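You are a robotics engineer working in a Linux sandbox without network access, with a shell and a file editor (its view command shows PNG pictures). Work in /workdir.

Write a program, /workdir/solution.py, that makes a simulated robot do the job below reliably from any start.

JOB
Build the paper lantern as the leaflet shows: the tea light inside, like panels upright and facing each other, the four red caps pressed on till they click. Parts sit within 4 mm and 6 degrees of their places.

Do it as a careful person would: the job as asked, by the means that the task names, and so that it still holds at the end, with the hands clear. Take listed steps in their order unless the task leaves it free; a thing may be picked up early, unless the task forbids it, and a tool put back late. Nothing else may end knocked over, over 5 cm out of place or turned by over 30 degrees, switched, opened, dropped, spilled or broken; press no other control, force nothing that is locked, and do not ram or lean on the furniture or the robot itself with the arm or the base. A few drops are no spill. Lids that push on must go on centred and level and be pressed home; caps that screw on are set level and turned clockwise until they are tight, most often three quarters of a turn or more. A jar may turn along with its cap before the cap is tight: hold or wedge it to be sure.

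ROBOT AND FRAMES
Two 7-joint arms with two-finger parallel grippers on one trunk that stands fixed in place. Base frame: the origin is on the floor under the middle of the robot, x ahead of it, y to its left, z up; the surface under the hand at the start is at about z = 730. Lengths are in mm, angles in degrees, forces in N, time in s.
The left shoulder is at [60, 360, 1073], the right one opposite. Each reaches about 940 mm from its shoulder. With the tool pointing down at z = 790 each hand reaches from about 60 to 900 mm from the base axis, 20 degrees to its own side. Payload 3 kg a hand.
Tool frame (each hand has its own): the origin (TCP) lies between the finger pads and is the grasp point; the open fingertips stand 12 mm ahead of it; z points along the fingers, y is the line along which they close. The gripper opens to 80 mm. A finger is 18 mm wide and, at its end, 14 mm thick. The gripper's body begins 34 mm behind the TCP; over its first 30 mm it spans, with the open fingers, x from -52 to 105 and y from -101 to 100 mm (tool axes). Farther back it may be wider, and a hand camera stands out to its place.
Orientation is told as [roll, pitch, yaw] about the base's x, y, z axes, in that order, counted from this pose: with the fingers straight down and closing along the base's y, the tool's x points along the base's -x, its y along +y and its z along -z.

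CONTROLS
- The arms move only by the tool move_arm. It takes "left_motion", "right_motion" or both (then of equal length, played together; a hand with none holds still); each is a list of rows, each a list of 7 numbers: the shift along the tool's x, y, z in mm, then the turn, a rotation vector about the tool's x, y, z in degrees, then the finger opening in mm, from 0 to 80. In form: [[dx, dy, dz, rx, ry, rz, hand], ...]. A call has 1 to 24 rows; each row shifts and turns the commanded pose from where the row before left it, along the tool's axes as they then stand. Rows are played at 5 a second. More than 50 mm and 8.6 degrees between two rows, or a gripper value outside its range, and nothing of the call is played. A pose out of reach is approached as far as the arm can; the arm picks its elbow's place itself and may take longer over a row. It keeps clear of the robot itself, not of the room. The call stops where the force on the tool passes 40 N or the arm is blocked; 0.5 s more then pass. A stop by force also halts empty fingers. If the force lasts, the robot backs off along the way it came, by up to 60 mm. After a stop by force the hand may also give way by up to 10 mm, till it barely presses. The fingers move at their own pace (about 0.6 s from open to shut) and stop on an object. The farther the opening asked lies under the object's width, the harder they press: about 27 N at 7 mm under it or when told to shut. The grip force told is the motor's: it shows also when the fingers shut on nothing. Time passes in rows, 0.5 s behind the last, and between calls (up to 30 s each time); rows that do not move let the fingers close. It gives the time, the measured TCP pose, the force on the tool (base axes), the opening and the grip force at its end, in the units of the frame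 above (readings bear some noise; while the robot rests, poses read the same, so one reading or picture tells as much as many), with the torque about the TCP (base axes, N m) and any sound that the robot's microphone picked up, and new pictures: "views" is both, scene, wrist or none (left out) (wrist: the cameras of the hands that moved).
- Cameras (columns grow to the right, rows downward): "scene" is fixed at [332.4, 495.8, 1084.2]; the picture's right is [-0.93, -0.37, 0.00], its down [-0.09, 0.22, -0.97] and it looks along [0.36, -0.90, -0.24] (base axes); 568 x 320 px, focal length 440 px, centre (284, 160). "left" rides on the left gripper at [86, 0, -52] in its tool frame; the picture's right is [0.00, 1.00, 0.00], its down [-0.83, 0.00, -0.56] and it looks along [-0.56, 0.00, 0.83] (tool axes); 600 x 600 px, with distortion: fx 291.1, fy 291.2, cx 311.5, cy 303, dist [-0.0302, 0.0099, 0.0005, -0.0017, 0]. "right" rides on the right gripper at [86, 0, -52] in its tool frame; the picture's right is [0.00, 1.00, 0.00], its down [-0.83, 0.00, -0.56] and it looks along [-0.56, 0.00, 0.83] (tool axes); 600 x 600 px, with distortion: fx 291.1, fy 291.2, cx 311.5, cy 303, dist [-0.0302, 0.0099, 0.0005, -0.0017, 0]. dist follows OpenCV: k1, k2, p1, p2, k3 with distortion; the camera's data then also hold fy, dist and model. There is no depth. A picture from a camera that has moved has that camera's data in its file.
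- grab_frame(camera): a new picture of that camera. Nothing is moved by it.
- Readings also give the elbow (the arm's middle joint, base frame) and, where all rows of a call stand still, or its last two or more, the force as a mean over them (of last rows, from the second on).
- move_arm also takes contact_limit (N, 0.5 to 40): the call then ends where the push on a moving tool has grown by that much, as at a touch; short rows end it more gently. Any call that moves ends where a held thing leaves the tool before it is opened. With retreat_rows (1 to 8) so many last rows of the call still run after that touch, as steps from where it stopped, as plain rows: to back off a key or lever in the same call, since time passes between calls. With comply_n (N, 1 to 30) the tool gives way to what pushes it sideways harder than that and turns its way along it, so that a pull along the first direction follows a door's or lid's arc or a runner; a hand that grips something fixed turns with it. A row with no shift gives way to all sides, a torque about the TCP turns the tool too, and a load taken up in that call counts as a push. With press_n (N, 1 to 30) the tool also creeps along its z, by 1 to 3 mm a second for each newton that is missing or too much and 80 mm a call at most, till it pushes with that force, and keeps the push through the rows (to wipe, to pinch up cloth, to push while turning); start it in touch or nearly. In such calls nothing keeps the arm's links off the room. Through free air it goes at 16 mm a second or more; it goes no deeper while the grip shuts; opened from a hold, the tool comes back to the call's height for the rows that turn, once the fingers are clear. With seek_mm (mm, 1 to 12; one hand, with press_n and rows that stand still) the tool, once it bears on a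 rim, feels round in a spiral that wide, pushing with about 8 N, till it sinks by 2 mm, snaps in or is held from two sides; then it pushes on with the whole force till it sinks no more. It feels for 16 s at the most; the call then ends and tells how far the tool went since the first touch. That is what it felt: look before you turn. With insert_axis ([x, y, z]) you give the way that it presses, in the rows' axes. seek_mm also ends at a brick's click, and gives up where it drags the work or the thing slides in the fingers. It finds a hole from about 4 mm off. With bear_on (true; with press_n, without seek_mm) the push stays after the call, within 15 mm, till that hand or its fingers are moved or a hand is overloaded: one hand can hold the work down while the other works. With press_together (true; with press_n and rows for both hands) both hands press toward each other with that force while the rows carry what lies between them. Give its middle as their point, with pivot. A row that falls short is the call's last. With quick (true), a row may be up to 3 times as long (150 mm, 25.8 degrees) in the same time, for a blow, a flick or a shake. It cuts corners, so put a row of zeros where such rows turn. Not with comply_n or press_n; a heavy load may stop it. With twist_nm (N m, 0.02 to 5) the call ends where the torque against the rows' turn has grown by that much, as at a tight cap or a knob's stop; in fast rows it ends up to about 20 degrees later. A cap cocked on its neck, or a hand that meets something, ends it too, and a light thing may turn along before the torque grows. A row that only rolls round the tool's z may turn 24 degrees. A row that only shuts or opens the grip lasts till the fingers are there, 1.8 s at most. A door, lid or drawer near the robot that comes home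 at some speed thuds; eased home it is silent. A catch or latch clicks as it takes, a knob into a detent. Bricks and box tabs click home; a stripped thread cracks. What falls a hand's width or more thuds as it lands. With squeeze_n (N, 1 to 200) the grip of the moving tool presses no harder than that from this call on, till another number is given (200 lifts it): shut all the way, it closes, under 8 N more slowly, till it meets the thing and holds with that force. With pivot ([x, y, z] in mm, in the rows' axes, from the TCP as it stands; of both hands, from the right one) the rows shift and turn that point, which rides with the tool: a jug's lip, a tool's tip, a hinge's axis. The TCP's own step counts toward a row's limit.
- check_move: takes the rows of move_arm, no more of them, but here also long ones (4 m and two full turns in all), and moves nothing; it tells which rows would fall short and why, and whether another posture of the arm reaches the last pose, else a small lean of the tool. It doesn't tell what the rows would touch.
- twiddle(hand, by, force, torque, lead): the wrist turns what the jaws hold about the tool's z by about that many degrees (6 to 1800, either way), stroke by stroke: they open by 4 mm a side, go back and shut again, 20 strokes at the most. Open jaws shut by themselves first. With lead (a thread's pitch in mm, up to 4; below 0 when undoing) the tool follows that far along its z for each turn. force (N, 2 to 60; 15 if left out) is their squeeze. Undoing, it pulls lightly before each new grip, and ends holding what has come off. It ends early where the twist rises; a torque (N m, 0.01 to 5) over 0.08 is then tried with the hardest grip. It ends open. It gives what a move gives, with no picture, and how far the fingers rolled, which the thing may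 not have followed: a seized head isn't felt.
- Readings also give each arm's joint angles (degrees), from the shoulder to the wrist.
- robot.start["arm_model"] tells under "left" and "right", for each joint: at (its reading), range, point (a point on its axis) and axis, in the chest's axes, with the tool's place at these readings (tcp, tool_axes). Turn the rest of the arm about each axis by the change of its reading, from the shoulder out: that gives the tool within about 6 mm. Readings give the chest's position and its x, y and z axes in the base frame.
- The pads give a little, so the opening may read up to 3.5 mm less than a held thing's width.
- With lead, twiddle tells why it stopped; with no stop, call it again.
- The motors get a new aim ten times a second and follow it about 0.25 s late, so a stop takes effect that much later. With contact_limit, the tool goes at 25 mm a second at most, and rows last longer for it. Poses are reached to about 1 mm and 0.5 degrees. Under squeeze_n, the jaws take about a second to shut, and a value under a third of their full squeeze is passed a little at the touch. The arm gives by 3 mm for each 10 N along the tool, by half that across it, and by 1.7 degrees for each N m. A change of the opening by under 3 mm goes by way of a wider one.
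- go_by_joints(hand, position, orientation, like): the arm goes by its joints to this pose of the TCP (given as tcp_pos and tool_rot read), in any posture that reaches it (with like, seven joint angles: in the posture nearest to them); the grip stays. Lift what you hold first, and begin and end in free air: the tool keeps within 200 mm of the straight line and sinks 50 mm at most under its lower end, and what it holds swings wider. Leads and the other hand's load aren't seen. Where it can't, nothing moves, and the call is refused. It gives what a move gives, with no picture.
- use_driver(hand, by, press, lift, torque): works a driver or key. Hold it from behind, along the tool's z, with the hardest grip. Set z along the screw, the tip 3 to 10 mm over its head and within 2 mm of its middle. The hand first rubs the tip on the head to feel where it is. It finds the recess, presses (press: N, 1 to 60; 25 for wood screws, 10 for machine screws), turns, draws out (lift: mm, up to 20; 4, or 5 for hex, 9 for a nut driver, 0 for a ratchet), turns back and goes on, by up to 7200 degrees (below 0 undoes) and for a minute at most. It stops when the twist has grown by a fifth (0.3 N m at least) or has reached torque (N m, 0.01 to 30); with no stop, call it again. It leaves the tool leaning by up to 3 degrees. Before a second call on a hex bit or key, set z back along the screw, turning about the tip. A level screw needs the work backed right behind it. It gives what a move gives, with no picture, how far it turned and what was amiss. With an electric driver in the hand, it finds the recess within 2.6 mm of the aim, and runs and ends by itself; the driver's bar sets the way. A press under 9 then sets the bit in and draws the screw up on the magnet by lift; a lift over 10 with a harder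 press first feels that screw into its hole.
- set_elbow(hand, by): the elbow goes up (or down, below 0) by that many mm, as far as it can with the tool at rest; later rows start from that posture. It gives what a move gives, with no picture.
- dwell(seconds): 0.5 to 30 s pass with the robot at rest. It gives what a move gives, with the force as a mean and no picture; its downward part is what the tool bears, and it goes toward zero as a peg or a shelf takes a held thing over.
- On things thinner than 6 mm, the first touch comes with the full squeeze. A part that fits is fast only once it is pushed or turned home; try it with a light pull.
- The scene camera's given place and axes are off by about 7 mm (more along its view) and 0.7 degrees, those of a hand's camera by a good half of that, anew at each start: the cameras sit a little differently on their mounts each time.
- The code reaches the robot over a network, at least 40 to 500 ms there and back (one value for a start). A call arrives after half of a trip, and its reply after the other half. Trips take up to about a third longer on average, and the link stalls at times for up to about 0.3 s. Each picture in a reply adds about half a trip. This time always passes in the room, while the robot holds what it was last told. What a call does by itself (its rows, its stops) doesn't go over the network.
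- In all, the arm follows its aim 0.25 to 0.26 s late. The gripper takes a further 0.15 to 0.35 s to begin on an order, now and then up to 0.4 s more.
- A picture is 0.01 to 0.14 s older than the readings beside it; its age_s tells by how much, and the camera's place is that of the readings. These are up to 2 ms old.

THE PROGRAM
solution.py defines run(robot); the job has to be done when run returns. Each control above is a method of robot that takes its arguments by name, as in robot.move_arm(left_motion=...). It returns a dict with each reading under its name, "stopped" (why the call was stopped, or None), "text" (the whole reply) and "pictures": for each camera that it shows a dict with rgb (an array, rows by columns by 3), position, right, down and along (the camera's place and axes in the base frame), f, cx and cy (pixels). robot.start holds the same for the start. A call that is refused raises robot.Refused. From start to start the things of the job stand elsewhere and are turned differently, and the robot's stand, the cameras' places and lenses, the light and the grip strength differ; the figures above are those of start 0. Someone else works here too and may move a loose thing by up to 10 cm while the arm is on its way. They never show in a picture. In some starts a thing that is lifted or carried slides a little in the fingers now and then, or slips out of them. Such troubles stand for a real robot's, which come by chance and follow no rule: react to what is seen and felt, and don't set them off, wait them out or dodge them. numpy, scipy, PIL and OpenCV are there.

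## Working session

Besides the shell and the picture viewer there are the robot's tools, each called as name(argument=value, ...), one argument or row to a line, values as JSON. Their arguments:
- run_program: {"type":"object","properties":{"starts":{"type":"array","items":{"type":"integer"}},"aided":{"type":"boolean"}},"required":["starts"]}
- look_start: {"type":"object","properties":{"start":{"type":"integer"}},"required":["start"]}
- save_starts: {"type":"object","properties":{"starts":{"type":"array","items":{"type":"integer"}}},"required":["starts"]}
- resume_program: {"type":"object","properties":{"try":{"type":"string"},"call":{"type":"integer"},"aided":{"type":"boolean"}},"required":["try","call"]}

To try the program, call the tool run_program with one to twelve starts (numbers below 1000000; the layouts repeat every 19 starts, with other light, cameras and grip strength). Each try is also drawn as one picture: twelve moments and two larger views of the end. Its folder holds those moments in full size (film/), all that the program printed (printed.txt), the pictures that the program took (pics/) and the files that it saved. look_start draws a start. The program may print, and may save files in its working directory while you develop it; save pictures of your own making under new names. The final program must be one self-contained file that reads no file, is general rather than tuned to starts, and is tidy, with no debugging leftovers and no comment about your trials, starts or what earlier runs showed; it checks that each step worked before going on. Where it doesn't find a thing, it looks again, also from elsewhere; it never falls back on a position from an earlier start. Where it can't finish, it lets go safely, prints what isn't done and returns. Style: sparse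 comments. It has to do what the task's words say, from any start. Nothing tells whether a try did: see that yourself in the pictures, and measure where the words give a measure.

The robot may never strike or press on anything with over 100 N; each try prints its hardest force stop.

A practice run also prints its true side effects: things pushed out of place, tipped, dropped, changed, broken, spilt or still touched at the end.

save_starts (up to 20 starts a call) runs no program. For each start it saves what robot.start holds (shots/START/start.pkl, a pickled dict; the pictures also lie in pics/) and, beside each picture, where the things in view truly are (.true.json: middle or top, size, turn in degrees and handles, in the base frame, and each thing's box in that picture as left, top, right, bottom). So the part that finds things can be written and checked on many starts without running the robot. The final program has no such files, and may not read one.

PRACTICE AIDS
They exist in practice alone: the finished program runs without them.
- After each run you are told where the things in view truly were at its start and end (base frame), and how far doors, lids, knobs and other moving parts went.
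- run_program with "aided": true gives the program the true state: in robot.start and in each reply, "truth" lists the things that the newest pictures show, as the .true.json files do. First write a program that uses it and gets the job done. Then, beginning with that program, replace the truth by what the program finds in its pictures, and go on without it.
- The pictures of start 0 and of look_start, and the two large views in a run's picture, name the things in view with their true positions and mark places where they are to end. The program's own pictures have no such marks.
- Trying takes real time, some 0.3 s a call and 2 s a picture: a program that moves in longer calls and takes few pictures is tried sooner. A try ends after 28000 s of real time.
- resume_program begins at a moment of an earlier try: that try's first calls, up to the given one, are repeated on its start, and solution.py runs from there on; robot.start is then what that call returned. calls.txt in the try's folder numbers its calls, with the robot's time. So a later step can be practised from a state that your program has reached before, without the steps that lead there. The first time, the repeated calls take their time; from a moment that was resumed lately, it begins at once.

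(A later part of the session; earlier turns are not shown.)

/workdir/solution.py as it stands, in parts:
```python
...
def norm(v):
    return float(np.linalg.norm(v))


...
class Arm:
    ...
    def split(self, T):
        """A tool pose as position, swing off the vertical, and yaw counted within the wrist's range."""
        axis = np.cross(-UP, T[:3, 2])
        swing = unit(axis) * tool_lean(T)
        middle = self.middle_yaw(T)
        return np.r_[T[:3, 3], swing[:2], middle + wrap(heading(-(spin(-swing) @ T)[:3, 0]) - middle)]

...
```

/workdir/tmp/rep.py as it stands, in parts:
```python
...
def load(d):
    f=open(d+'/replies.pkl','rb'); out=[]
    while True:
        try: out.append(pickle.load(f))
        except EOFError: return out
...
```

View /workdir/tmp/a.png

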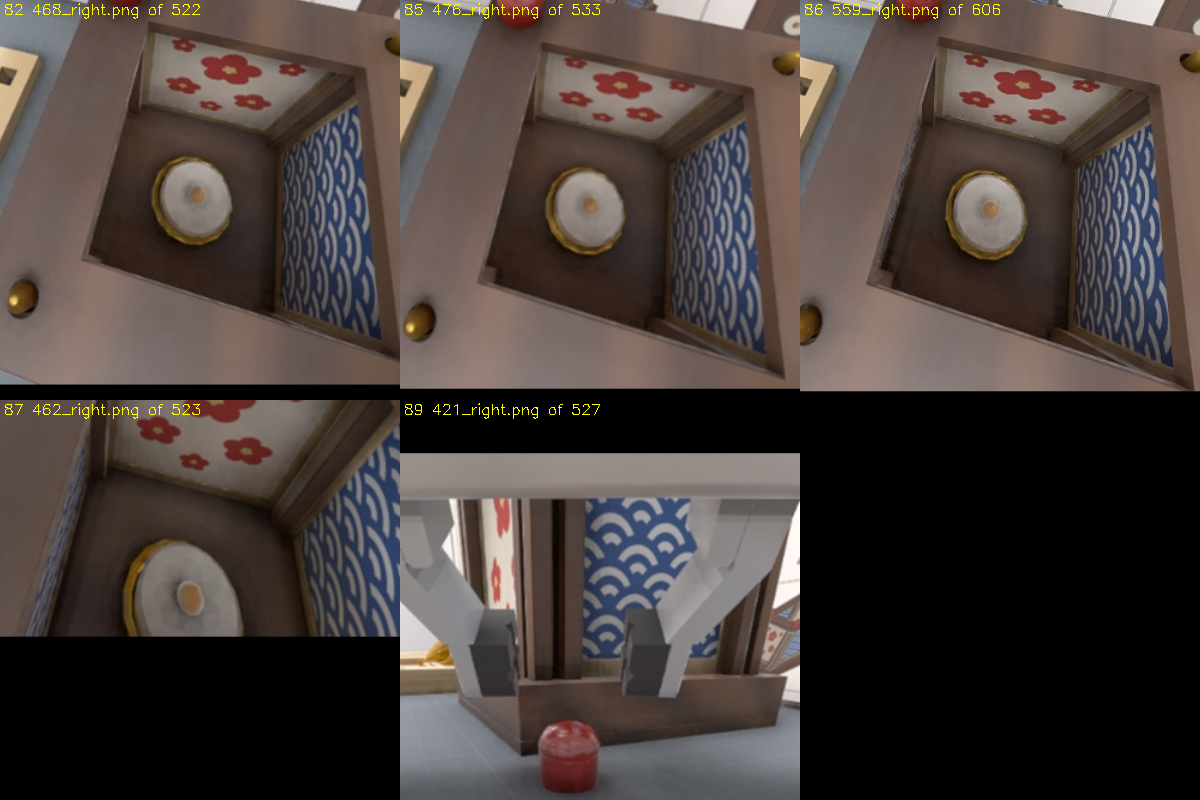

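View /workdir/runs/044_start86/film.png

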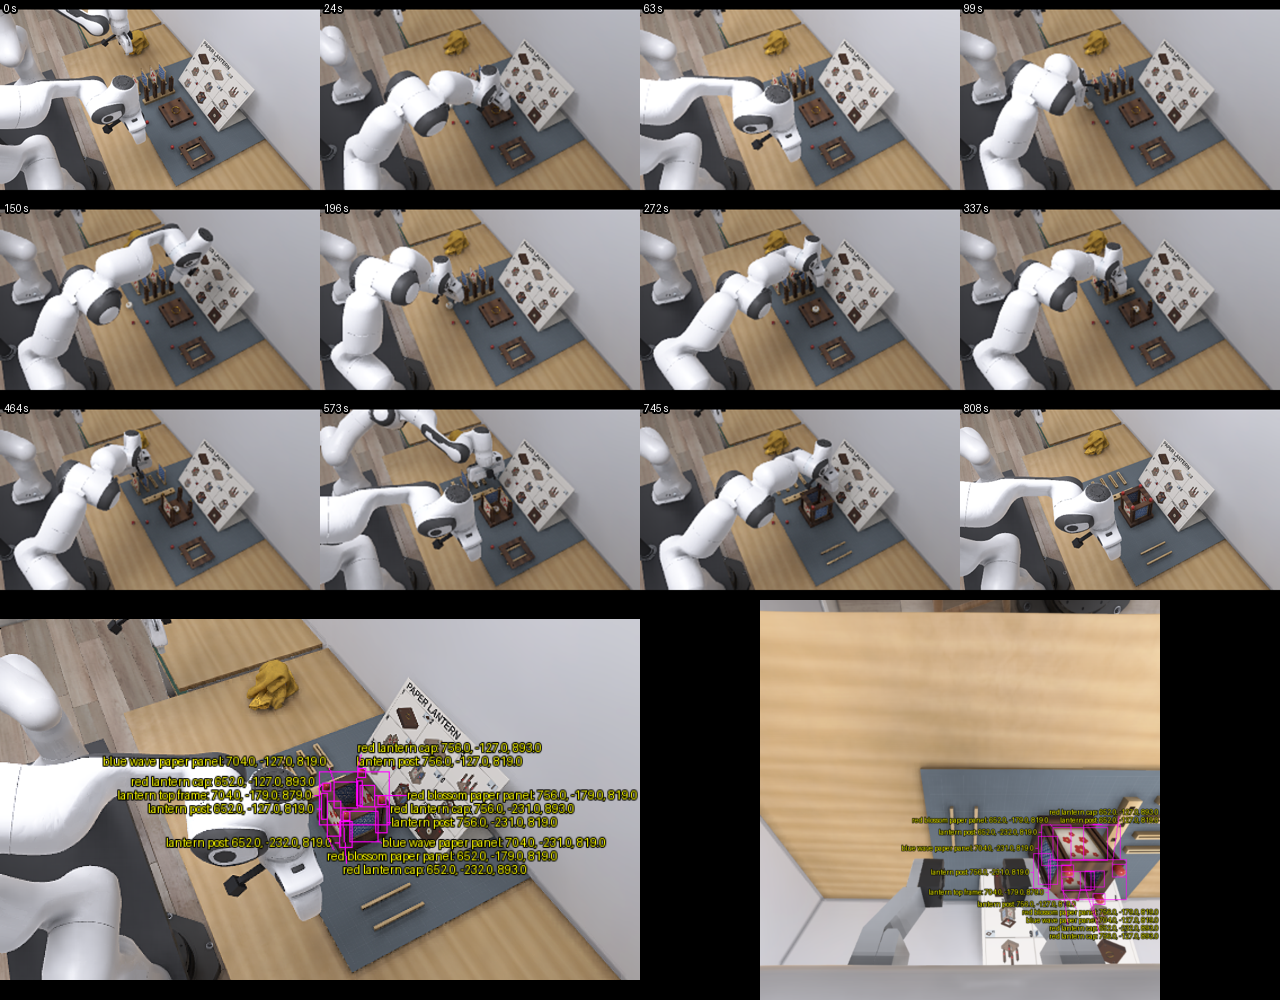

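run_program(
  starts=[90,91,92,93,94,95,96,97,98,99,100,101],
)

```text
start 90: the program ran to its end; ended at 756 s after 493 calls; force stops 0; side effects: none; picture: runs/045_start90/film.png
truly, at the start (base frame, mm): battery tea light middle [411.0, -31.0, 748.0], turned -77.0 degrees; lantern post middle [597.0, -35.0, 813.0], turned -90.0 degrees; lantern post middle [649.0, -35.0, 813.0], turned -90.0 degrees; lantern post middle [701.0, -35.0, 813.0], turned -90.0 degrees; lantern post middle [753.0, -35.0, 813.0], turned -90.0 degrees; red blossom paper panel middle [581.0, 85.0, 793.0], turned -90.0 degrees; red blossom paper panel middle [697.0, 85.0, 793.0], turned -90.0 degrees; blue wave paper panel middle [639.0, 85.0, 793.0], turned -90.0 degrees; blue wave paper panel middle [755.0, 85.0, 793.0], turned -90.0 degrees; lantern top frame middle [675.0, -440.0, 755.0], turned -90.0 degrees; red lantern cap middle [715.0, -346.0, 748.0], turned 156.0 degrees; red lantern cap middle [519.0, -126.0, 748.0], turned -81.0 degrees; red lantern cap middle [552.0, -96.0, 748.0], turned 172.0 degrees; red lantern cap middle [590.0, -118.0, 748.0], turned 17.0 degrees; lantern base middle [705.0, -180.0, 755.0], turned -90.0 degrees; lantern board middle [772.0, -180.0, 744.0], turned -90.0 degrees
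truly, at the end (base frame, mm): lantern post middle [653.0, -128.0, 819.0], turned -90.0 degrees; lantern post middle [757.0, -128.0, 819.0], turned -90.0 degrees; lantern post middle [653.0, -232.0, 819.0], turned -90.0 degrees; lantern post middle [757.0, -231.0, 819.0], turned -90.0 degrees; red blossom paper panel middle [757.0, -179.0, 819.0], turned -90.0 degrees; red blossom paper panel middle [653.0, -180.0, 819.0], turned -90.0 degrees; blue wave paper panel middle [705.0, -232.0, 819.0], turned -180.0 degrees; blue wave paper panel middle [705.0, -127.0, 819.0], turned 0.0 degrees; lantern top frame middle [705.0, -180.0, 879.0], turned 0.0 degrees; red lantern cap middle [653.0, -232.0, 893.0], turned 114.0 degrees; red lantern cap middle [653.0, -128.0, 893.0], turned -98.0 degrees; red lantern cap middle [757.0, -128.0, 893.0], turned 159.0 degrees; red lantern cap middle [757.0, -231.0, 893.0], turned 31.0 degrees
the cap slipped out of the fingers
The lantern is built.

start 91: the program ran to its end; ended at 673 s after 509 calls; force stops 0; side effects: none; picture: runs/045_start91/film.png
truly, at the start (base frame, mm): battery tea light middle [687.0, -324.0, 757.0], turned 60.0 degrees; lantern post middle [597.0, -35.0, 813.0], turned -90.0 degrees; lantern post middle [649.0, -35.0, 813.0], turned -90.0 degrees; lantern post middle [701.0, -35.0, 813.0], turned -90.0 degrees; lantern post middle [753.0, -35.0, 813.0], turned -90.0 degrees; red blossom paper panel middle [581.0, 85.0, 793.0], turned -90.0 degrees; red blossom paper panel middle [697.0, 85.0, 793.0], turned -90.0 degrees; blue wave paper panel middle [639.0, 85.0, 793.0], turned -90.0 degrees; blue wave paper panel middle [755.0, 85.0, 793.0], turned -90.0 degrees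; lantern top frame middle [675.0, -440.0, 755.0], turned -90.0 degrees; red lantern cap middle [596.0, -265.0, 748.0], turned -179.0 degrees; red lantern cap middle [788.0, -441.0, 748.0], turned 10.0 degrees; red lantern cap middle [815.0, -126.0, 748.0], turned 23.0 degrees; red lantern cap middle [582.0, -109.0, 748.0], turned -177.0 degrees; lantern base middle [705.0, -180.0, 755.0], turned -90.0 degrees; lantern board middle [772.0, -180.0, 744.0], turned -90.0 degrees
truly, at the end (base frame, mm): battery tea light middle [704.0, -180.0, 783.0], turned 69.0 degrees; lantern post middle [652.0, -128.0, 819.0], turned 0.0 degrees; lantern post middle [757.0, -127.0, 819.0], turned -90.0 degrees; lantern post middle [653.0, -232.0, 819.0], turned -90.0 degrees; lantern post middle [757.0, -231.0, 819.0], turned -90.0 degrees; red blossom paper panel middle [757.0, -179.0, 819.0], turned -90.0 degrees; red blossom paper panel middle [652.0, -180.0, 819.0], turned -90.0 degrees; blue wave paper panel middle [705.0, -231.0, 819.0], turned -180.0 degrees; blue wave paper panel middle [705.0, -127.0, 819.0], turned 0.0 degrees; lantern top frame middle [704.0, -179.0, 879.0], turned 0.0 degrees; red lantern cap middle [757.0, -231.0, 893.0], turned 130.0 degrees; red lantern cap middle [653.0, -232.0, 893.0], turned 25.0 degrees; red lantern cap middle [652.0, -128.0, 893.0], turned 36.0 degrees; red lantern cap middle [757.0, -127.0, 893.0], turned -161.0 degrees
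The lantern is built.

start 92: the program ran to its end; ended at 622 s after 475 calls; force stops 0; side effects: none; picture: runs/045_start92/film.png
truly, at the start (base frame, mm): battery tea light middle [520.0, -352.0, 757.0], turned -7.0 degrees; lantern post middle [597.0, -135.0, 813.0], turned -90.0 degrees; lantern post middle [649.0, -135.0, 813.0], turned -90.0 degrees; lantern post middle [701.0, -135.0, 813.0], turned -90.0 degrees; lantern post middle [753.0, -135.0, 813.0], turned -90.0 degrees; red blossom paper panel middle [581.0, -15.0, 793.0], turned -90.0 degrees; red blossom paper panel middle [697.0, -15.0, 793.0], turned -90.0 degrees; blue wave paper panel middle [639.0, -15.0, 793.0], turned -90.0 degrees; blue wave paper panel middle [755.0, -15.0, 793.0], turned -90.0 degrees; lantern top frame middle [675.0, -540.0, 755.0], turned -90.0 degrees; red lantern cap middle [577.0, -532.0, 748.0], turned -90.0 degrees; red lantern cap middle [518.0, -437.0, 748.0], turned 136.0 degrees; red lantern cap middle [673.0, -183.0, 748.0], turned 154.0 degrees; red lantern cap middle [751.0, -449.0, 748.0], turned -46.0 degrees; lantern base middle [705.0, -280.0, 755.0], turned -90.0 degrees
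truly, at the end (base frame, mm): battery tea light middle [704.0, -280.0, 783.0], turned -5.0 degrees; lantern post middle [653.0, -228.0, 819.0], turned 0.0 degrees; lantern post middle [757.0, -228.0, 819.0], turned -90.0 degrees; lantern post middle [653.0, -332.0, 819.0], turned -90.0 degrees; lantern post middle [757.0, -332.0, 819.0], turned -90.0 degrees; red blossom paper panel middle [757.0, -280.0, 819.0], turned -90.0 degrees; red blossom paper panel middle [653.0, -280.0, 819.0], turned -90.0 degrees; blue wave paper panel middle [705.0, -228.0, 819.0], turned 180.0 degrees; blue wave paper panel middle [705.0, -332.0, 819.0], turned 180.0 degrees; lantern top frame middle [704.0, -280.0, 879.0], turned 0.0 degrees; red lantern cap middle [653.0, -228.0, 893.0], turned -58.0 degrees; red lantern cap middle [757.0, -228.0, 893.0], turned 167.0 degrees; red lantern cap middle [653.0, -332.0, 893.0], turned -118.0 degrees; red lantern cap middle [757.0, -332.0, 893.0], turned -10.0 degrees
The lantern is built.

start 93: the program ran to its end; ended at 692 s after 479 calls; force stops 0; side effects: none; picture: runs/045_start93/film.png
truly, at the start (base frame, mm): battery tea light middle [790.0, -379.0, 757.0], turned -107.0 degrees; lantern post middle [596.0, -35.0, 813.0], turned -90.0 degrees; lantern post middle [648.0, -35.0, 813.0], turned -90.0 degrees; lantern post middle [700.0, -35.0, 813.0], turned -90.0 degrees; lantern post middle [752.0, -35.0, 813.0], turned -90.0 degrees; red blossom paper panel middle [581.0, 85.0, 793.0], turned -90.0 degrees; red blossom paper panel middle [697.0, 85.0, 793.0], turned -90.0 degrees; blue wave paper panel middle [639.0, 85.0, 793.0], turned -90.0 degrees; blue wave paper panel middle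 [755.0, 85.0, 793.0], turned -90.0 degrees; lantern top frame middle [675.0, -440.0, 755.0], turned -90.0 degrees; red lantern cap middle [796.0, -68.0, 748.0], turned -33.0 degrees; red lantern cap middle [569.0, -87.0, 748.0], turned 48.0 degrees; red lantern cap middle [491.0, -154.0, 739.0], turned -92.0 degrees; red lantern cap middle [445.0, -222.0, 739.0], turned -134.0 degrees; lantern base middle [704.0, -180.0, 755.0], turned -90.0 degrees; lantern board middle [772.0, -180.0, 744.0], turned -90.0 degrees
truly, at the end (base frame, mm): lantern post middle [652.0, -128.0, 819.0], turned 0.0 degrees; lantern post middle [757.0, -128.0, 819.0], turned -90.0 degrees; lantern post middle [652.0, -232.0, 819.0], turned -90.0 degrees; lantern post middle [757.0, -232.0, 819.0], turned -90.0 degrees; red blossom paper panel middle [756.0, -179.0, 819.0], turned -90.0 degrees; red blossom paper panel middle [652.0, -180.0, 819.0], turned -90.0 degrees; blue wave paper panel middle [704.0, -232.0, 819.0], turned 180.0 degrees; blue wave paper panel middle [705.0, -128.0, 819.0], turned 0.0 degrees; lantern top frame middle [704.0, -180.0, 879.0], turned 0.0 degrees; red lantern cap middle [757.0, -128.0, 893.0], turned -14.0 degrees; red lantern cap middle [652.0, -232.0, 893.0], turned 108.0 degrees; red lantern cap middle [757.0, -232.0, 893.0], turned -75.0 degrees; red lantern cap middle [652.0, -128.0, 893.0], turned -134.0 degrees
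The lantern is built.

start 94: the program ran to its end; ended at 815 s after 565 calls; force stops 0; side effects: none; picture: runs/045_start94/film.png
truly, at the start (base frame, mm): battery tea light middle [515.0, -187.0, 748.0], turned -17.0 degrees; lantern post middle [647.0, -35.0, 813.0], turned -90.0 degrees; lantern post middle [699.0, -35.0, 813.0], turned -90.0 degrees; lantern post middle [751.0, -35.0, 813.0], turned -90.0 degrees; lantern post middle [803.0, -35.0, 813.0], turned -90.0 degrees; red blossom paper panel middle [631.0, 85.0, 793.0], turned -90.0 degrees; red blossom paper panel middle [747.0, 85.0, 793.0], turned -90.0 degrees; blue wave paper panel middle [689.0, 85.0, 793.0], turned -90.0 degrees; blue wave paper panel middle [805.0, 85.0, 793.0], turned -90.0 degrees; lantern top frame middle [725.0, -440.0, 755.0], turned -90.0 degrees; red lantern cap middle [655.0, -289.0, 748.0], turned 45.0 degrees; red lantern cap middle [809.0, -73.0, 748.0], turned -10.0 degrees; red lantern cap middle [585.0, -309.0, 748.0], turned 22.0 degrees; red lantern cap middle [668.0, -80.0, 748.0], turned -109.0 degrees; lantern base middle [755.0, -180.0, 755.0], turned -90.0 degrees
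truly, at the end (base frame, mm): battery tea light middle [754.0, -180.0, 783.0], turned -17.0 degrees; lantern post middle [806.0, -128.0, 819.0], turned -90.0 degrees; lantern post middle [702.0, -128.0, 819.0], turned 0.0 degrees; lantern post middle [806.0, -232.0, 819.0], turned -90.0 degrees; lantern post middle [703.0, -232.0, 819.0], turned 90.0 degrees; red blossom paper panel middle [702.0, -180.0, 819.0], turned -90.0 degrees; red blossom paper panel middle [806.0, -180.0, 819.0], turned -90.0 degrees; blue wave paper panel middle [755.0, -231.0, 819.0], turned -180.0 degrees; blue wave paper panel middle [755.0, -128.0, 819.0], turned -180.0 degrees; lantern top frame middle [754.0, -180.0, 879.0], turned 1.0 degrees; red lantern cap middle [703.0, -232.0, 893.0], turned 45.0 degrees; red lantern cap middle [702.0, -128.0, 893.0], turned 81.0 degrees; red lantern cap middle [806.0, -232.0, 893.0], turned 38.0 degrees; red lantern cap middle [806.0, -128.0, 893.0], turned -20.0 degrees
The lantern is built.

start 95: the program ran to its end; ended at 717 s after 534 calls; force stops 0; side effects: none; picture: runs/045_start95/film.png
truly, at the start (base frame, mm): battery tea light middle [579.0, -303.0, 757.0], turned 91.0 degrees; lantern post middle [647.0, -135.0, 813.0], turned -90.0 degrees; lantern post middle [699.0, -135.0, 813.0], turned -90.0 degrees; lantern post middle [751.0, -135.0, 813.0], turned -90.0 degrees; lantern post middle [803.0, -135.0, 813.0], turned -90.0 degrees; red blossom paper panel middle [631.0, -15.0, 793.0], turned -90.0 degrees; red blossom paper panel middle [747.0, -15.0, 793.0], turned -90.0 degrees; blue wave paper panel middle [689.0, -15.0, 793.0], turned -90.0 degrees; blue wave paper panel middle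 [805.0, -15.0, 793.0], turned -90.0 degrees; lantern top frame middle [725.0, -540.0, 755.0], turned -90.0 degrees; red lantern cap middle [717.0, -178.0, 748.0], turned -175.0 degrees; red lantern cap middle [817.0, -530.0, 748.0], turned 94.0 degrees; red lantern cap middle [758.0, -441.0, 748.0], turned 87.0 degrees; red lantern cap middle [620.0, -544.0, 748.0], turned -68.0 degrees; lantern base middle [755.0, -280.0, 755.0], turned -90.0 degrees
truly, at the end (base frame, mm): battery tea light middle [754.0, -280.0, 783.0], turned 88.0 degrees; lantern post middle [702.0, -228.0, 819.0], turned -90.0 degrees; lantern post middle [807.0, -332.0, 819.0], turned -90.0 degrees; lantern post middle [806.0, -228.0, 819.0], turned -90.0 degrees; lantern post middle [702.0, -332.0, 819.0], turned -90.0 degrees; red blossom paper panel middle [806.0, -280.0, 819.0], turned -90.0 degrees; red blossom paper panel middle [702.0, -280.0, 819.0], turned -90.0 degrees; blue wave paper panel middle [755.0, -332.0, 819.0], turned -180.0 degrees; blue wave paper panel middle [755.0, -228.0, 819.0], turned -180.0 degrees; lantern top frame middle [755.0, -280.0, 879.0], turned 0.0 degrees; red lantern cap middle [806.0, -228.0, 893.0], turned -40.0 degrees; red lantern cap middle [807.0, -332.0, 893.0], turned 101.0 degrees; red lantern cap middle [702.0, -332.0, 893.0], turned 25.0 degrees; red lantern cap middle [702.0, -228.0, 893.0], turned -34.0 degrees
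The lantern is built.

start 96: the program ran to its end; ended at 676 s after 461 calls; force stops 0; side effects: none; picture: runs/045_start96/film.png
truly, at the start (base frame, mm): battery tea light middle [518.0, -354.0, 757.0], turned 106.0 degrees; lantern post middle [596.0, -35.0, 813.0], turned -90.0 degrees; lantern post middle [648.0, -35.0, 813.0], turned -90.0 degrees; lantern post middle [700.0, -35.0, 813.0], turned -90.0 degrees; lantern post middle [752.0, -35.0, 813.0], turned -90.0 degrees; red blossom paper panel middle [581.0, 85.0, 793.0], turned -90.0 degrees; red blossom paper panel middle [697.0, 85.0, 793.0], turned -90.0 degrees; blue wave paper panel middle [639.0, 85.0, 793.0], turned -90.0 degrees; blue wave paper panel middle [755.0, 85.0, 793.0], turned -90.0 degrees; lantern top frame middle [675.0, -440.0, 755.0], turned -90.0 degrees; red lantern cap middle [577.0, -223.0, 748.0], turned 44.0 degrees; red lantern cap middle [443.0, -157.0, 739.0], turned 17.0 degrees; red lantern cap middle [597.0, -168.0, 748.0], turned -22.0 degrees; red lantern cap middle [594.0, -349.0, 748.0], turned 144.0 degrees; lantern base middle [704.0, -180.0, 755.0], turned -90.0 degrees; lantern board middle [772.0, -180.0, 744.0], turned -90.0 degrees
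truly, at the end (base frame, mm): battery tea light middle [705.0, -180.0, 783.0], turned 122.0 degrees; lantern post middle [653.0, -128.0, 819.0], turned 0.0 degrees; lantern post middle [757.0, -128.0, 819.0], turned -90.0 degrees; lantern post middle [653.0, -232.0, 819.0], turned -90.0 degrees; lantern post middle [757.0, -232.0, 819.0], turned -91.0 degrees; red blossom paper panel middle [757.0, -180.0, 819.0], turned -90.0 degrees; red blossom paper panel middle [653.0, -180.0, 819.0], turned -90.0 degrees; blue wave paper panel middle [705.0, -232.0, 819.0], turned 180.0 degrees; blue wave paper panel middle [705.0, -128.0, 819.0], turned 0.0 degrees; lantern top frame middle [705.0, -181.0, 879.0], turned 0.0 degrees; red lantern cap middle [757.0, -128.0, 893.0], turned 60.0 degrees; red lantern cap middle [653.0, -128.0, 893.0], turned 3.0 degrees; red lantern cap middle [653.0, -232.0, 893.0], turned -6.0 degrees; red lantern cap middle [757.0, -233.0, 893.0], turned 159.0 degrees
The lantern is built.

start 97: the program ran to its end; ended at 869 s after 476 calls; force stops 0; side effects: none; picture: runs/045_start97/film.png
truly, at the start (base frame, mm): battery tea light middle [516.0, -330.0, 757.0], turned -146.0 degrees; lantern post middle [597.0, -35.0, 813.0], turned -90.0 degrees; lantern post middle [649.0, -35.0, 813.0], turned -90.0 degrees; lantern post middle [701.0, -35.0, 813.0], turned -90.0 degrees; lantern post middle [753.0, -35.0, 813.0], turned -90.0 degrees; red blossom paper panel middle [581.0, 85.0, 793.0], turned -90.0 degrees; red blossom paper panel middle [697.0, 85.0, 793.0], turned -90.0 degrees; blue wave paper panel middle [639.0, 85.0, 793.0], turned -90.0 degrees; blue wave paper panel middle [755.0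, 85.0, 793.0], turned -90.0 degrees; lantern top frame middle [675.0, -440.0, 755.0], turned -90.0 degrees; red lantern cap middle [555.0, -125.0, 748.0], turned -119.0 degrees; red lantern cap middle [746.0, -82.0, 748.0], turned -113.0 degrees; red lantern cap middle [607.0, -76.0, 748.0], turned -144.0 degrees; red lantern cap middle [631.0, -319.0, 748.0], turned 74.0 degrees
truly, at the end (base frame, mm): lantern post middle [652.0, -128.0, 819.0], turned 0.0 degrees; lantern post middle [757.0, -128.0, 819.0], turned -90.0 degrees; lantern post middle [757.0, -232.0, 819.0], turned -90.0 degrees; lantern post middle [653.0, -232.0, 819.0], turned -90.0 degrees; red blossom paper panel middle [757.0, -180.0, 819.0], turned -90.0 degrees; red blossom paper panel middle [653.0, -180.0, 819.0], turned -90.0 degrees; blue wave paper panel middle [704.0, -232.0, 819.0], turned 180.0 degrees; blue wave paper panel middle [705.0, -128.0, 819.0], turned 0.0 degrees; lantern top frame middle [704.0, -180.0, 879.0], turned 0.0 degrees; red lantern cap middle [757.0, -232.0, 893.0], turned -123.0 degrees; red lantern cap middle [652.0, -127.0, 893.0], turned 169.0 degrees; red lantern cap middle [653.0, -232.0, 893.0], turned 140.0 degrees; red lantern cap middle [757.0, -128.0, 893.0], turned 61.0 degrees
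The lantern is built.

start 98: the program ran to its end; ended at 839 s after 581 calls; force stops 0; side effects: none; picture: runs/045_start98/film.png
truly, at the start (base frame, mm): battery tea light middle [593.0, -40.0, 757.0], turned -176.0 degrees; lantern post middle [647.0, -35.0, 813.0], turned -90.0 degrees; lantern post middle [699.0, -35.0, 813.0], turned -90.0 degrees; lantern post middle [751.0, -35.0, 813.0], turned -90.0 degrees; lantern post middle [803.0, -35.0, 813.0], turned -90.0 degrees; red blossom paper panel middle [631.0, 85.0, 793.0], turned -90.0 degrees; red blossom paper panel middle [747.0, 85.0, 793.0], turned -90.0 degrees; blue wave paper panel middle [689.0, 85.0, 793.0], turned -90.0 degrees; blue wave paper panel middle [805.0, 85.0, 793.0], turned -90.0 degrees; lantern top frame middle [725.0, -440.0, 755.0], turned -90.0 degrees; red lantern cap middle [570.0, 4.0, 748.0], turned -85.0 degrees; red lantern cap middle [761.0, -317.0, 748.0], turned 37.0 degrees; red lantern cap middle [827.0, -81.0, 748.0], turned 34.0 degrees; red lantern cap middle [856.0, -294.0, 748.0], turned 125.0 degrees; lantern base middle [755.0, -180.0, 755.0], turned -90.0 degrees
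truly, at the end (base frame, mm): lantern post middle [807.0, -127.0, 819.0], turned -90.0 degrees; lantern post middle [702.0, -127.0, 819.0], turned 0.0 degrees; lantern post middle [807.0, -231.0, 819.0], turned -90.0 degrees; lantern post middle [702.0, -232.0, 819.0], turned 90.0 degrees; red blossom paper panel middle [702.0, -179.0, 819.0], turned -90.0 degrees; red blossom paper panel middle [806.0, -179.0, 819.0], turned -90.0 degrees; blue wave paper panel middle [755.0, -232.0, 819.0], turned -180.0 degrees; blue wave paper panel middle [755.0, -127.0, 819.0], turned -180.0 degrees; lantern top frame middle [755.0, -180.0, 879.0], turned 0.0 degrees; red lantern cap middle [702.0, -127.0, 893.0], turned -101.0 degrees; red lantern cap middle [702.0, -232.0, 893.0], turned -17.0 degrees; red lantern cap middle [807.0, -231.0, 893.0], turned -46.0 degrees; red lantern cap middle [807.0, -127.0, 893.0], turned 133.0 degrees
The lantern is built.

start 99: the program ran to its end; ended at 620 s after 444 calls; force stops 0; side effects: none; picture: runs/045_start99/film.png
truly, at the start (base frame, mm): battery tea light middle [571.0, -456.0, 757.0], turned -20.0 degrees; lantern post middle [596.0, -135.0, 813.0], turned -90.0 degrees; lantern post middle [648.0, -135.0, 813.0], turned -90.0 degrees; lantern post middle [700.0, -135.0, 813.0], turned -90.0 degrees; lantern post middle [752.0, -135.0, 813.0], turned -90.0 degrees; red blossom paper panel middle [581.0, -15.0, 793.0], turned -90.0 degrees; red blossom paper panel middle [697.0, -15.0, 793.0], turned -90.0 degrees; blue wave paper panel middle [639.0, -15.0, 793.0], turned -90.0 degrees; blue wave paper panel middle [755.0, -15.0, 793.0], turned -90.0 degrees; lantern top frame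 middle [675.0, -540.0, 755.0], turned -90.0 degrees; red lantern cap middle [668.0, -447.0, 748.0], turned 67.0 degrees; red lantern cap middle [476.0, -340.0, 739.0], turned 25.0 degrees; red lantern cap middle [810.0, -133.0, 748.0], turned -64.0 degrees; red lantern cap middle [771.0, -92.0, 748.0], turned 95.0 degrees; lantern base middle [704.0, -280.0, 755.0], turned -90.0 degrees; lantern board middle [772.0, -280.0, 744.0], turned -90.0 degrees
truly, at the end (base frame, mm): battery tea light middle [704.0, -279.0, 783.0], turned -9.0 degrees; lantern post middle [652.0, -228.0, 819.0], turned 0.0 degrees; lantern post middle [757.0, -228.0, 819.0], turned -90.0 degrees; lantern post middle [652.0, -332.0, 819.0], turned -90.0 degrees; lantern post middle [757.0, -332.0, 819.0], turned -90.0 degrees; red blossom paper panel middle [757.0, -279.0, 819.0], turned -90.0 degrees; red blossom paper panel middle [652.0, -279.0, 819.0], turned -90.0 degrees; blue wave paper panel middle [704.0, -227.0, 819.0], turned 180.0 degrees; blue wave paper panel middle [704.0, -332.0, 819.0], turned -180.0 degrees; lantern top frame middle [705.0, -280.0, 879.0], turned 1.0 degrees; red lantern cap middle [652.0, -332.0, 893.0], turned 117.0 degrees; red lantern cap middle [757.0, -228.0, 893.0], turned 40.0 degrees; red lantern cap middle [757.0, -332.0, 893.0], turned -81.0 degrees; red lantern cap middle [652.0, -228.0, 893.0], turned 170.0 degrees
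The lantern is built.

start 100: the program ran to its end; ended at 974 s after 580 calls; force stops 0; side effects: none; picture: runs/045_start100/film.png
truly, at the start (base frame, mm): battery tea light middle [603.0, -179.0, 757.0], turned -77.0 degrees; lantern post middle [646.0, -85.0, 813.0], turned -90.0 degrees; lantern post middle [698.0, -85.0, 813.0], turned -90.0 degrees; lantern post middle [750.0, -85.0, 813.0], turned -90.0 degrees; lantern post middle [802.0, -85.0, 813.0], turned -90.0 degrees; red blossom paper panel middle [631.0, 35.0, 793.0], turned -90.0 degrees; red blossom paper panel middle [747.0, 35.0, 793.0], turned -90.0 degrees; blue wave paper panel middle [689.0, 35.0, 793.0], turned -90.0 degrees; blue wave paper panel middle [805.0, 35.0, 793.0], turned -90.0 degrees; lantern top frame middle [725.0, -490.0, 755.0], turned -90.0 degrees; red lantern cap middle [656.0, -309.0, 748.0], turned 146.0 degrees; red lantern cap middle [728.0, -134.0, 748.0], turned 16.0 degrees; red lantern cap middle [497.0, -196.0, 739.0], turned 95.0 degrees; red lantern cap middle [745.0, -372.0, 748.0], turned -115.0 degrees
truly, at the end (base frame, mm): battery tea light middle [754.0, -230.0, 783.0], turned -78.0 degrees; lantern post middle [703.0, -178.0, 819.0], turned 0.0 degrees; lantern post middle [702.0, -282.0, 819.0], turned -90.0 degrees; lantern post middle [806.0, -282.0, 819.0], turned -90.0 degrees; lantern post middle [806.0, -178.0, 819.0], turned -90.0 degrees; red blossom paper panel middle [806.0, -230.0, 819.0], turned -90.0 degrees; red blossom paper panel middle [702.0, -230.0, 819.0], turned -90.0 degrees; blue wave paper panel middle [754.0, -282.0, 819.0], turned 180.0 degrees; blue wave paper panel middle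 [755.0, -178.0, 819.0], turned 180.0 degrees; lantern top frame middle [755.0, -230.0, 879.0], turned 0.0 degrees; red lantern cap middle [807.0, -178.0, 893.0], turned 87.0 degrees; red lantern cap middle [806.0, -282.0, 893.0], turned -72.0 degrees; red lantern cap middle [702.0, -282.0, 893.0], turned 80.0 degrees; red lantern cap middle [703.0, -178.0, 893.0], turned -175.0 degrees
the base is not where it was
the top frame slipped out of the fingers
The lantern is built.

start 101: the program ran to its end; ended at 662 s after 478 calls; force stops 0; side effects: none; picture: runs/045_start101/film.png
truly, at the start (base frame, mm): battery tea light middle [517.0, 126.0, 757.0], turned -123.0 degrees; lantern post middle [597.0, -35.0, 813.0], turned -90.0 degrees; lantern post middle [649.0, -35.0, 813.0], turned -90.0 degrees; lantern post middle [701.0, -35.0, 813.0], turned -90.0 degrees; lantern post middle [753.0, -35.0, 813.0], turned -90.0 degrees; red blossom paper panel middle [581.0, 85.0, 793.0], turned -90.0 degrees; red blossom paper panel middle [697.0, 85.0, 793.0], turned -90.0 degrees; blue wave paper panel middle [639.0, 85.0, 793.0], turned -90.0 degrees; blue wave paper panel middle [755.0, 85.0, 793.0], turned -90.0 degrees; lantern top frame middle [675.0, -440.0, 755.0], turned -90.0 degrees; red lantern cap middle [460.0, -162.0, 739.0], turned 4.0 degrees; red lantern cap middle [548.0, -433.0, 748.0], turned 103.0 degrees; red lantern cap middle [652.0, -287.0, 748.0], turned -80.0 degrees; red lantern cap middle [537.0, -166.0, 748.0], turned 25.0 degrees; lantern base middle [705.0, -180.0, 755.0], turned -90.0 degrees
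truly, at the end (base frame, mm): lantern post middle [653.0, -127.0, 819.0], turned 0.0 degrees; lantern post middle [757.0, -128.0, 819.0], turned -90.0 degrees; lantern post middle [653.0, -232.0, 819.0], turned -90.0 degrees; lantern post middle [757.0, -231.0, 819.0], turned -90.0 degrees; red blossom paper panel middle [757.0, -179.0, 819.0], turned -90.0 degrees; red blossom paper panel middle [653.0, -179.0, 819.0], turned -90.0 degrees; blue wave paper panel middle [705.0, -231.0, 819.0], turned -180.0 degrees; blue wave paper panel middle [705.0, -128.0, 819.0], turned 0.0 degrees; lantern top frame middle [705.0, -179.0, 879.0], turned 0.0 degrees; red lantern cap middle [653.0, -127.0, 893.0], turned -12.0 degrees; red lantern cap middle [757.0, -231.0, 893.0], turned 131.0 degrees; red lantern cap middle [653.0, -232.0, 893.0], turned -152.0 degrees; red lantern cap middle [757.0, -128.0, 893.0], turned 10.0 degrees
The lantern is built.
```

```bash
cd /workdir && cat > tmp/lightsheet.py <<'EOF'
import glob,json,sys,cv2,numpy as np
base={89:(705,-180),90:(705,-180),93:(705,-180),97:(705,-180),98:(755,-180),101:(705,-180)}
ims=[]
for s,(x,y) in base.items():
    fs=sorted(glob.glob(f'/workdir/runs/04[45]_start{s}/pics/*right.png'),key=lambda f:int(f.split('/')[-1].split('_')[0]))
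    best=None
    for f in fs[-30:]:
        c=json.load(open(f[:-4]+'.json'))
        d=np.array(c['position'])-(x,y,783); steep=np.hypot(*d[:2])/d[2]
        if d[2]>100 and -d@c['along']>.6*np.linalg.norm(d) and (best is None or steep<best[0]): best=(steep,f,c)
    st,f,c=best; d=np.array((x,y,800))-c['position']
    u=c['cx']+c['f']*(d@c['right'])/(d@c['along']); v=c['cy']+c['f']*(d@c['down'])/(d@c['along'])
    M=np.array([[-1.2,0,170+1.2*u],[0,-1.2,170+1.2*v]])
    im=cv2.warpAffine(cv2.imread(f),M,(340,340)); im=(255*(im/255.)**.75).astype(np.uint8)
    cv2.putText(im,f"{s} {f.split('/')[-1]} of {fs[-1].split('/')[-1][:3]}",(3,14),0,.5,(0,255,255),1); ims.append(im)
cv2.imwrite('/workdir/tmp/a.png',np.vstack([np.hstack(ims[:3]),np.hstack(ims[3:])]))
EOF
python3 tmp/lightsheet.py; cmp solution.py tmp/final_044.py && echo same; grep -n "open(\|pickle\|truth\|import " solution.py; grep -n "#" solution.py | cut -c1-140; sed -n 1,20p solution.py
```

```text
same
6:import collections
7:import copy
8:import functools
9:import heapq
10:import itertools
11:import math
13:import cv2
14:import numpy as np
15:from scipy.ndimage import gaussian_filter1d
16:from scipy.optimize import least_squares
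17:from scipy.spatial.distance import cdist
18:from scipy.spatial.transform import Rotation
35:# ---------------------------------------------------------------- geometry
209:# ---------------------------------------------------------------- the parts
338:# The board with its racks and leaflet, in the base's frame: origin on top of the base, leaflet toward +x.
355:# ---------------------------------------------------------------- vision
357:# Tests on log(red / green), log(blue / green) and green, once the camera's tint is taken off.
670:# ---------------------------------------------------------------- the arms
673:EASY = 12.0  # reach kept in reserve where there is a choice
699:        self.midway = 0.0  # the tool's y at which the camera sees the jaws meet
702:        self.setbacks = []  # tool poses that it failed to get to
912:# ---------------------------------------------------------------- where to grip
946:# Per kind: its width between the pads, and the turns that leave it unchanged.
1061:# ---------------------------------------------------------------- looking round
1065:# Views of the base: yaw, tilt, distance, and how far aside and below it lies in the picture.
1069:# Views of the table: the point looked at, in the base's frame, then yaw and tilt.
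1403:# ---------------------------------------------------------------- handling
1500:            # One camera can hardly tell how far off a cap is, and things slide downward.
1656:# ---------------------------------------------------------------- parts that have fallen
1999:# ---------------------------------------------------------------- the leaflet's steps
"""Builds the paper lantern: tea light, posts, blossom panels, wave panels, top frame, caps.

Poses are 4x4 matrices in the robot's base frame, in mm and degrees. Each part is found
by fitting an edge model of it to the hand cameras' pictures, before and after each move.
"""
import collections
import copy
import functools
import heapq
import itertools
import math

import cv2
import numpy as np
from scipy.ndimage import gaussian_filter1d
from scipy.optimize import least_squares
from scipy.spatial.distance import cdist
from scipy.spatial.transform import Rotation

UP = np.array([0.0, 0.0, 1.0])
```

View /workdir/tmp/a.png

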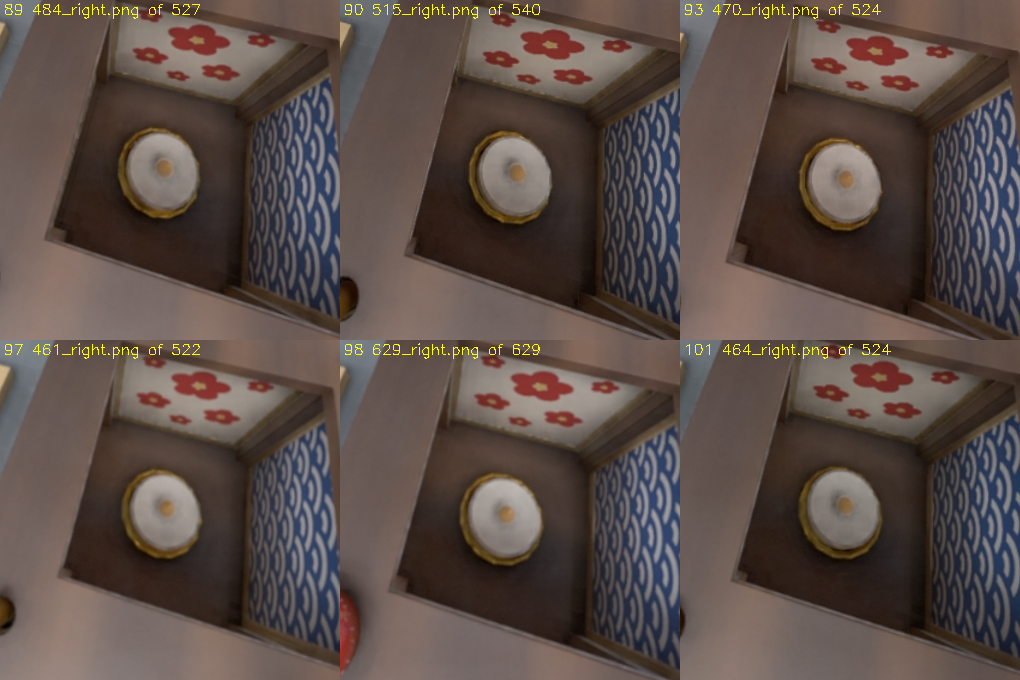

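View /workdir/runs/045_start100/film.png

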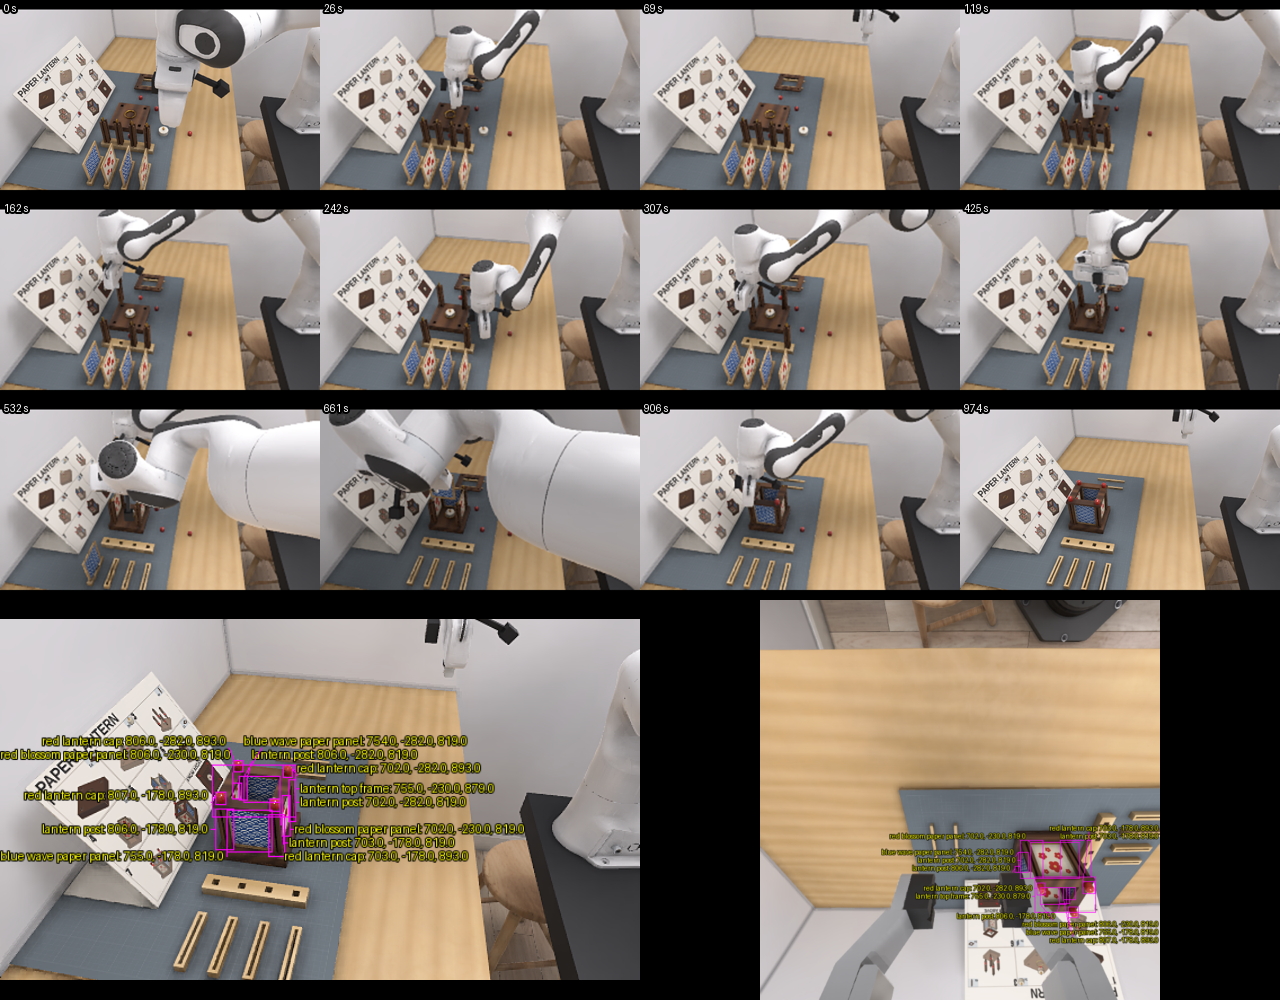

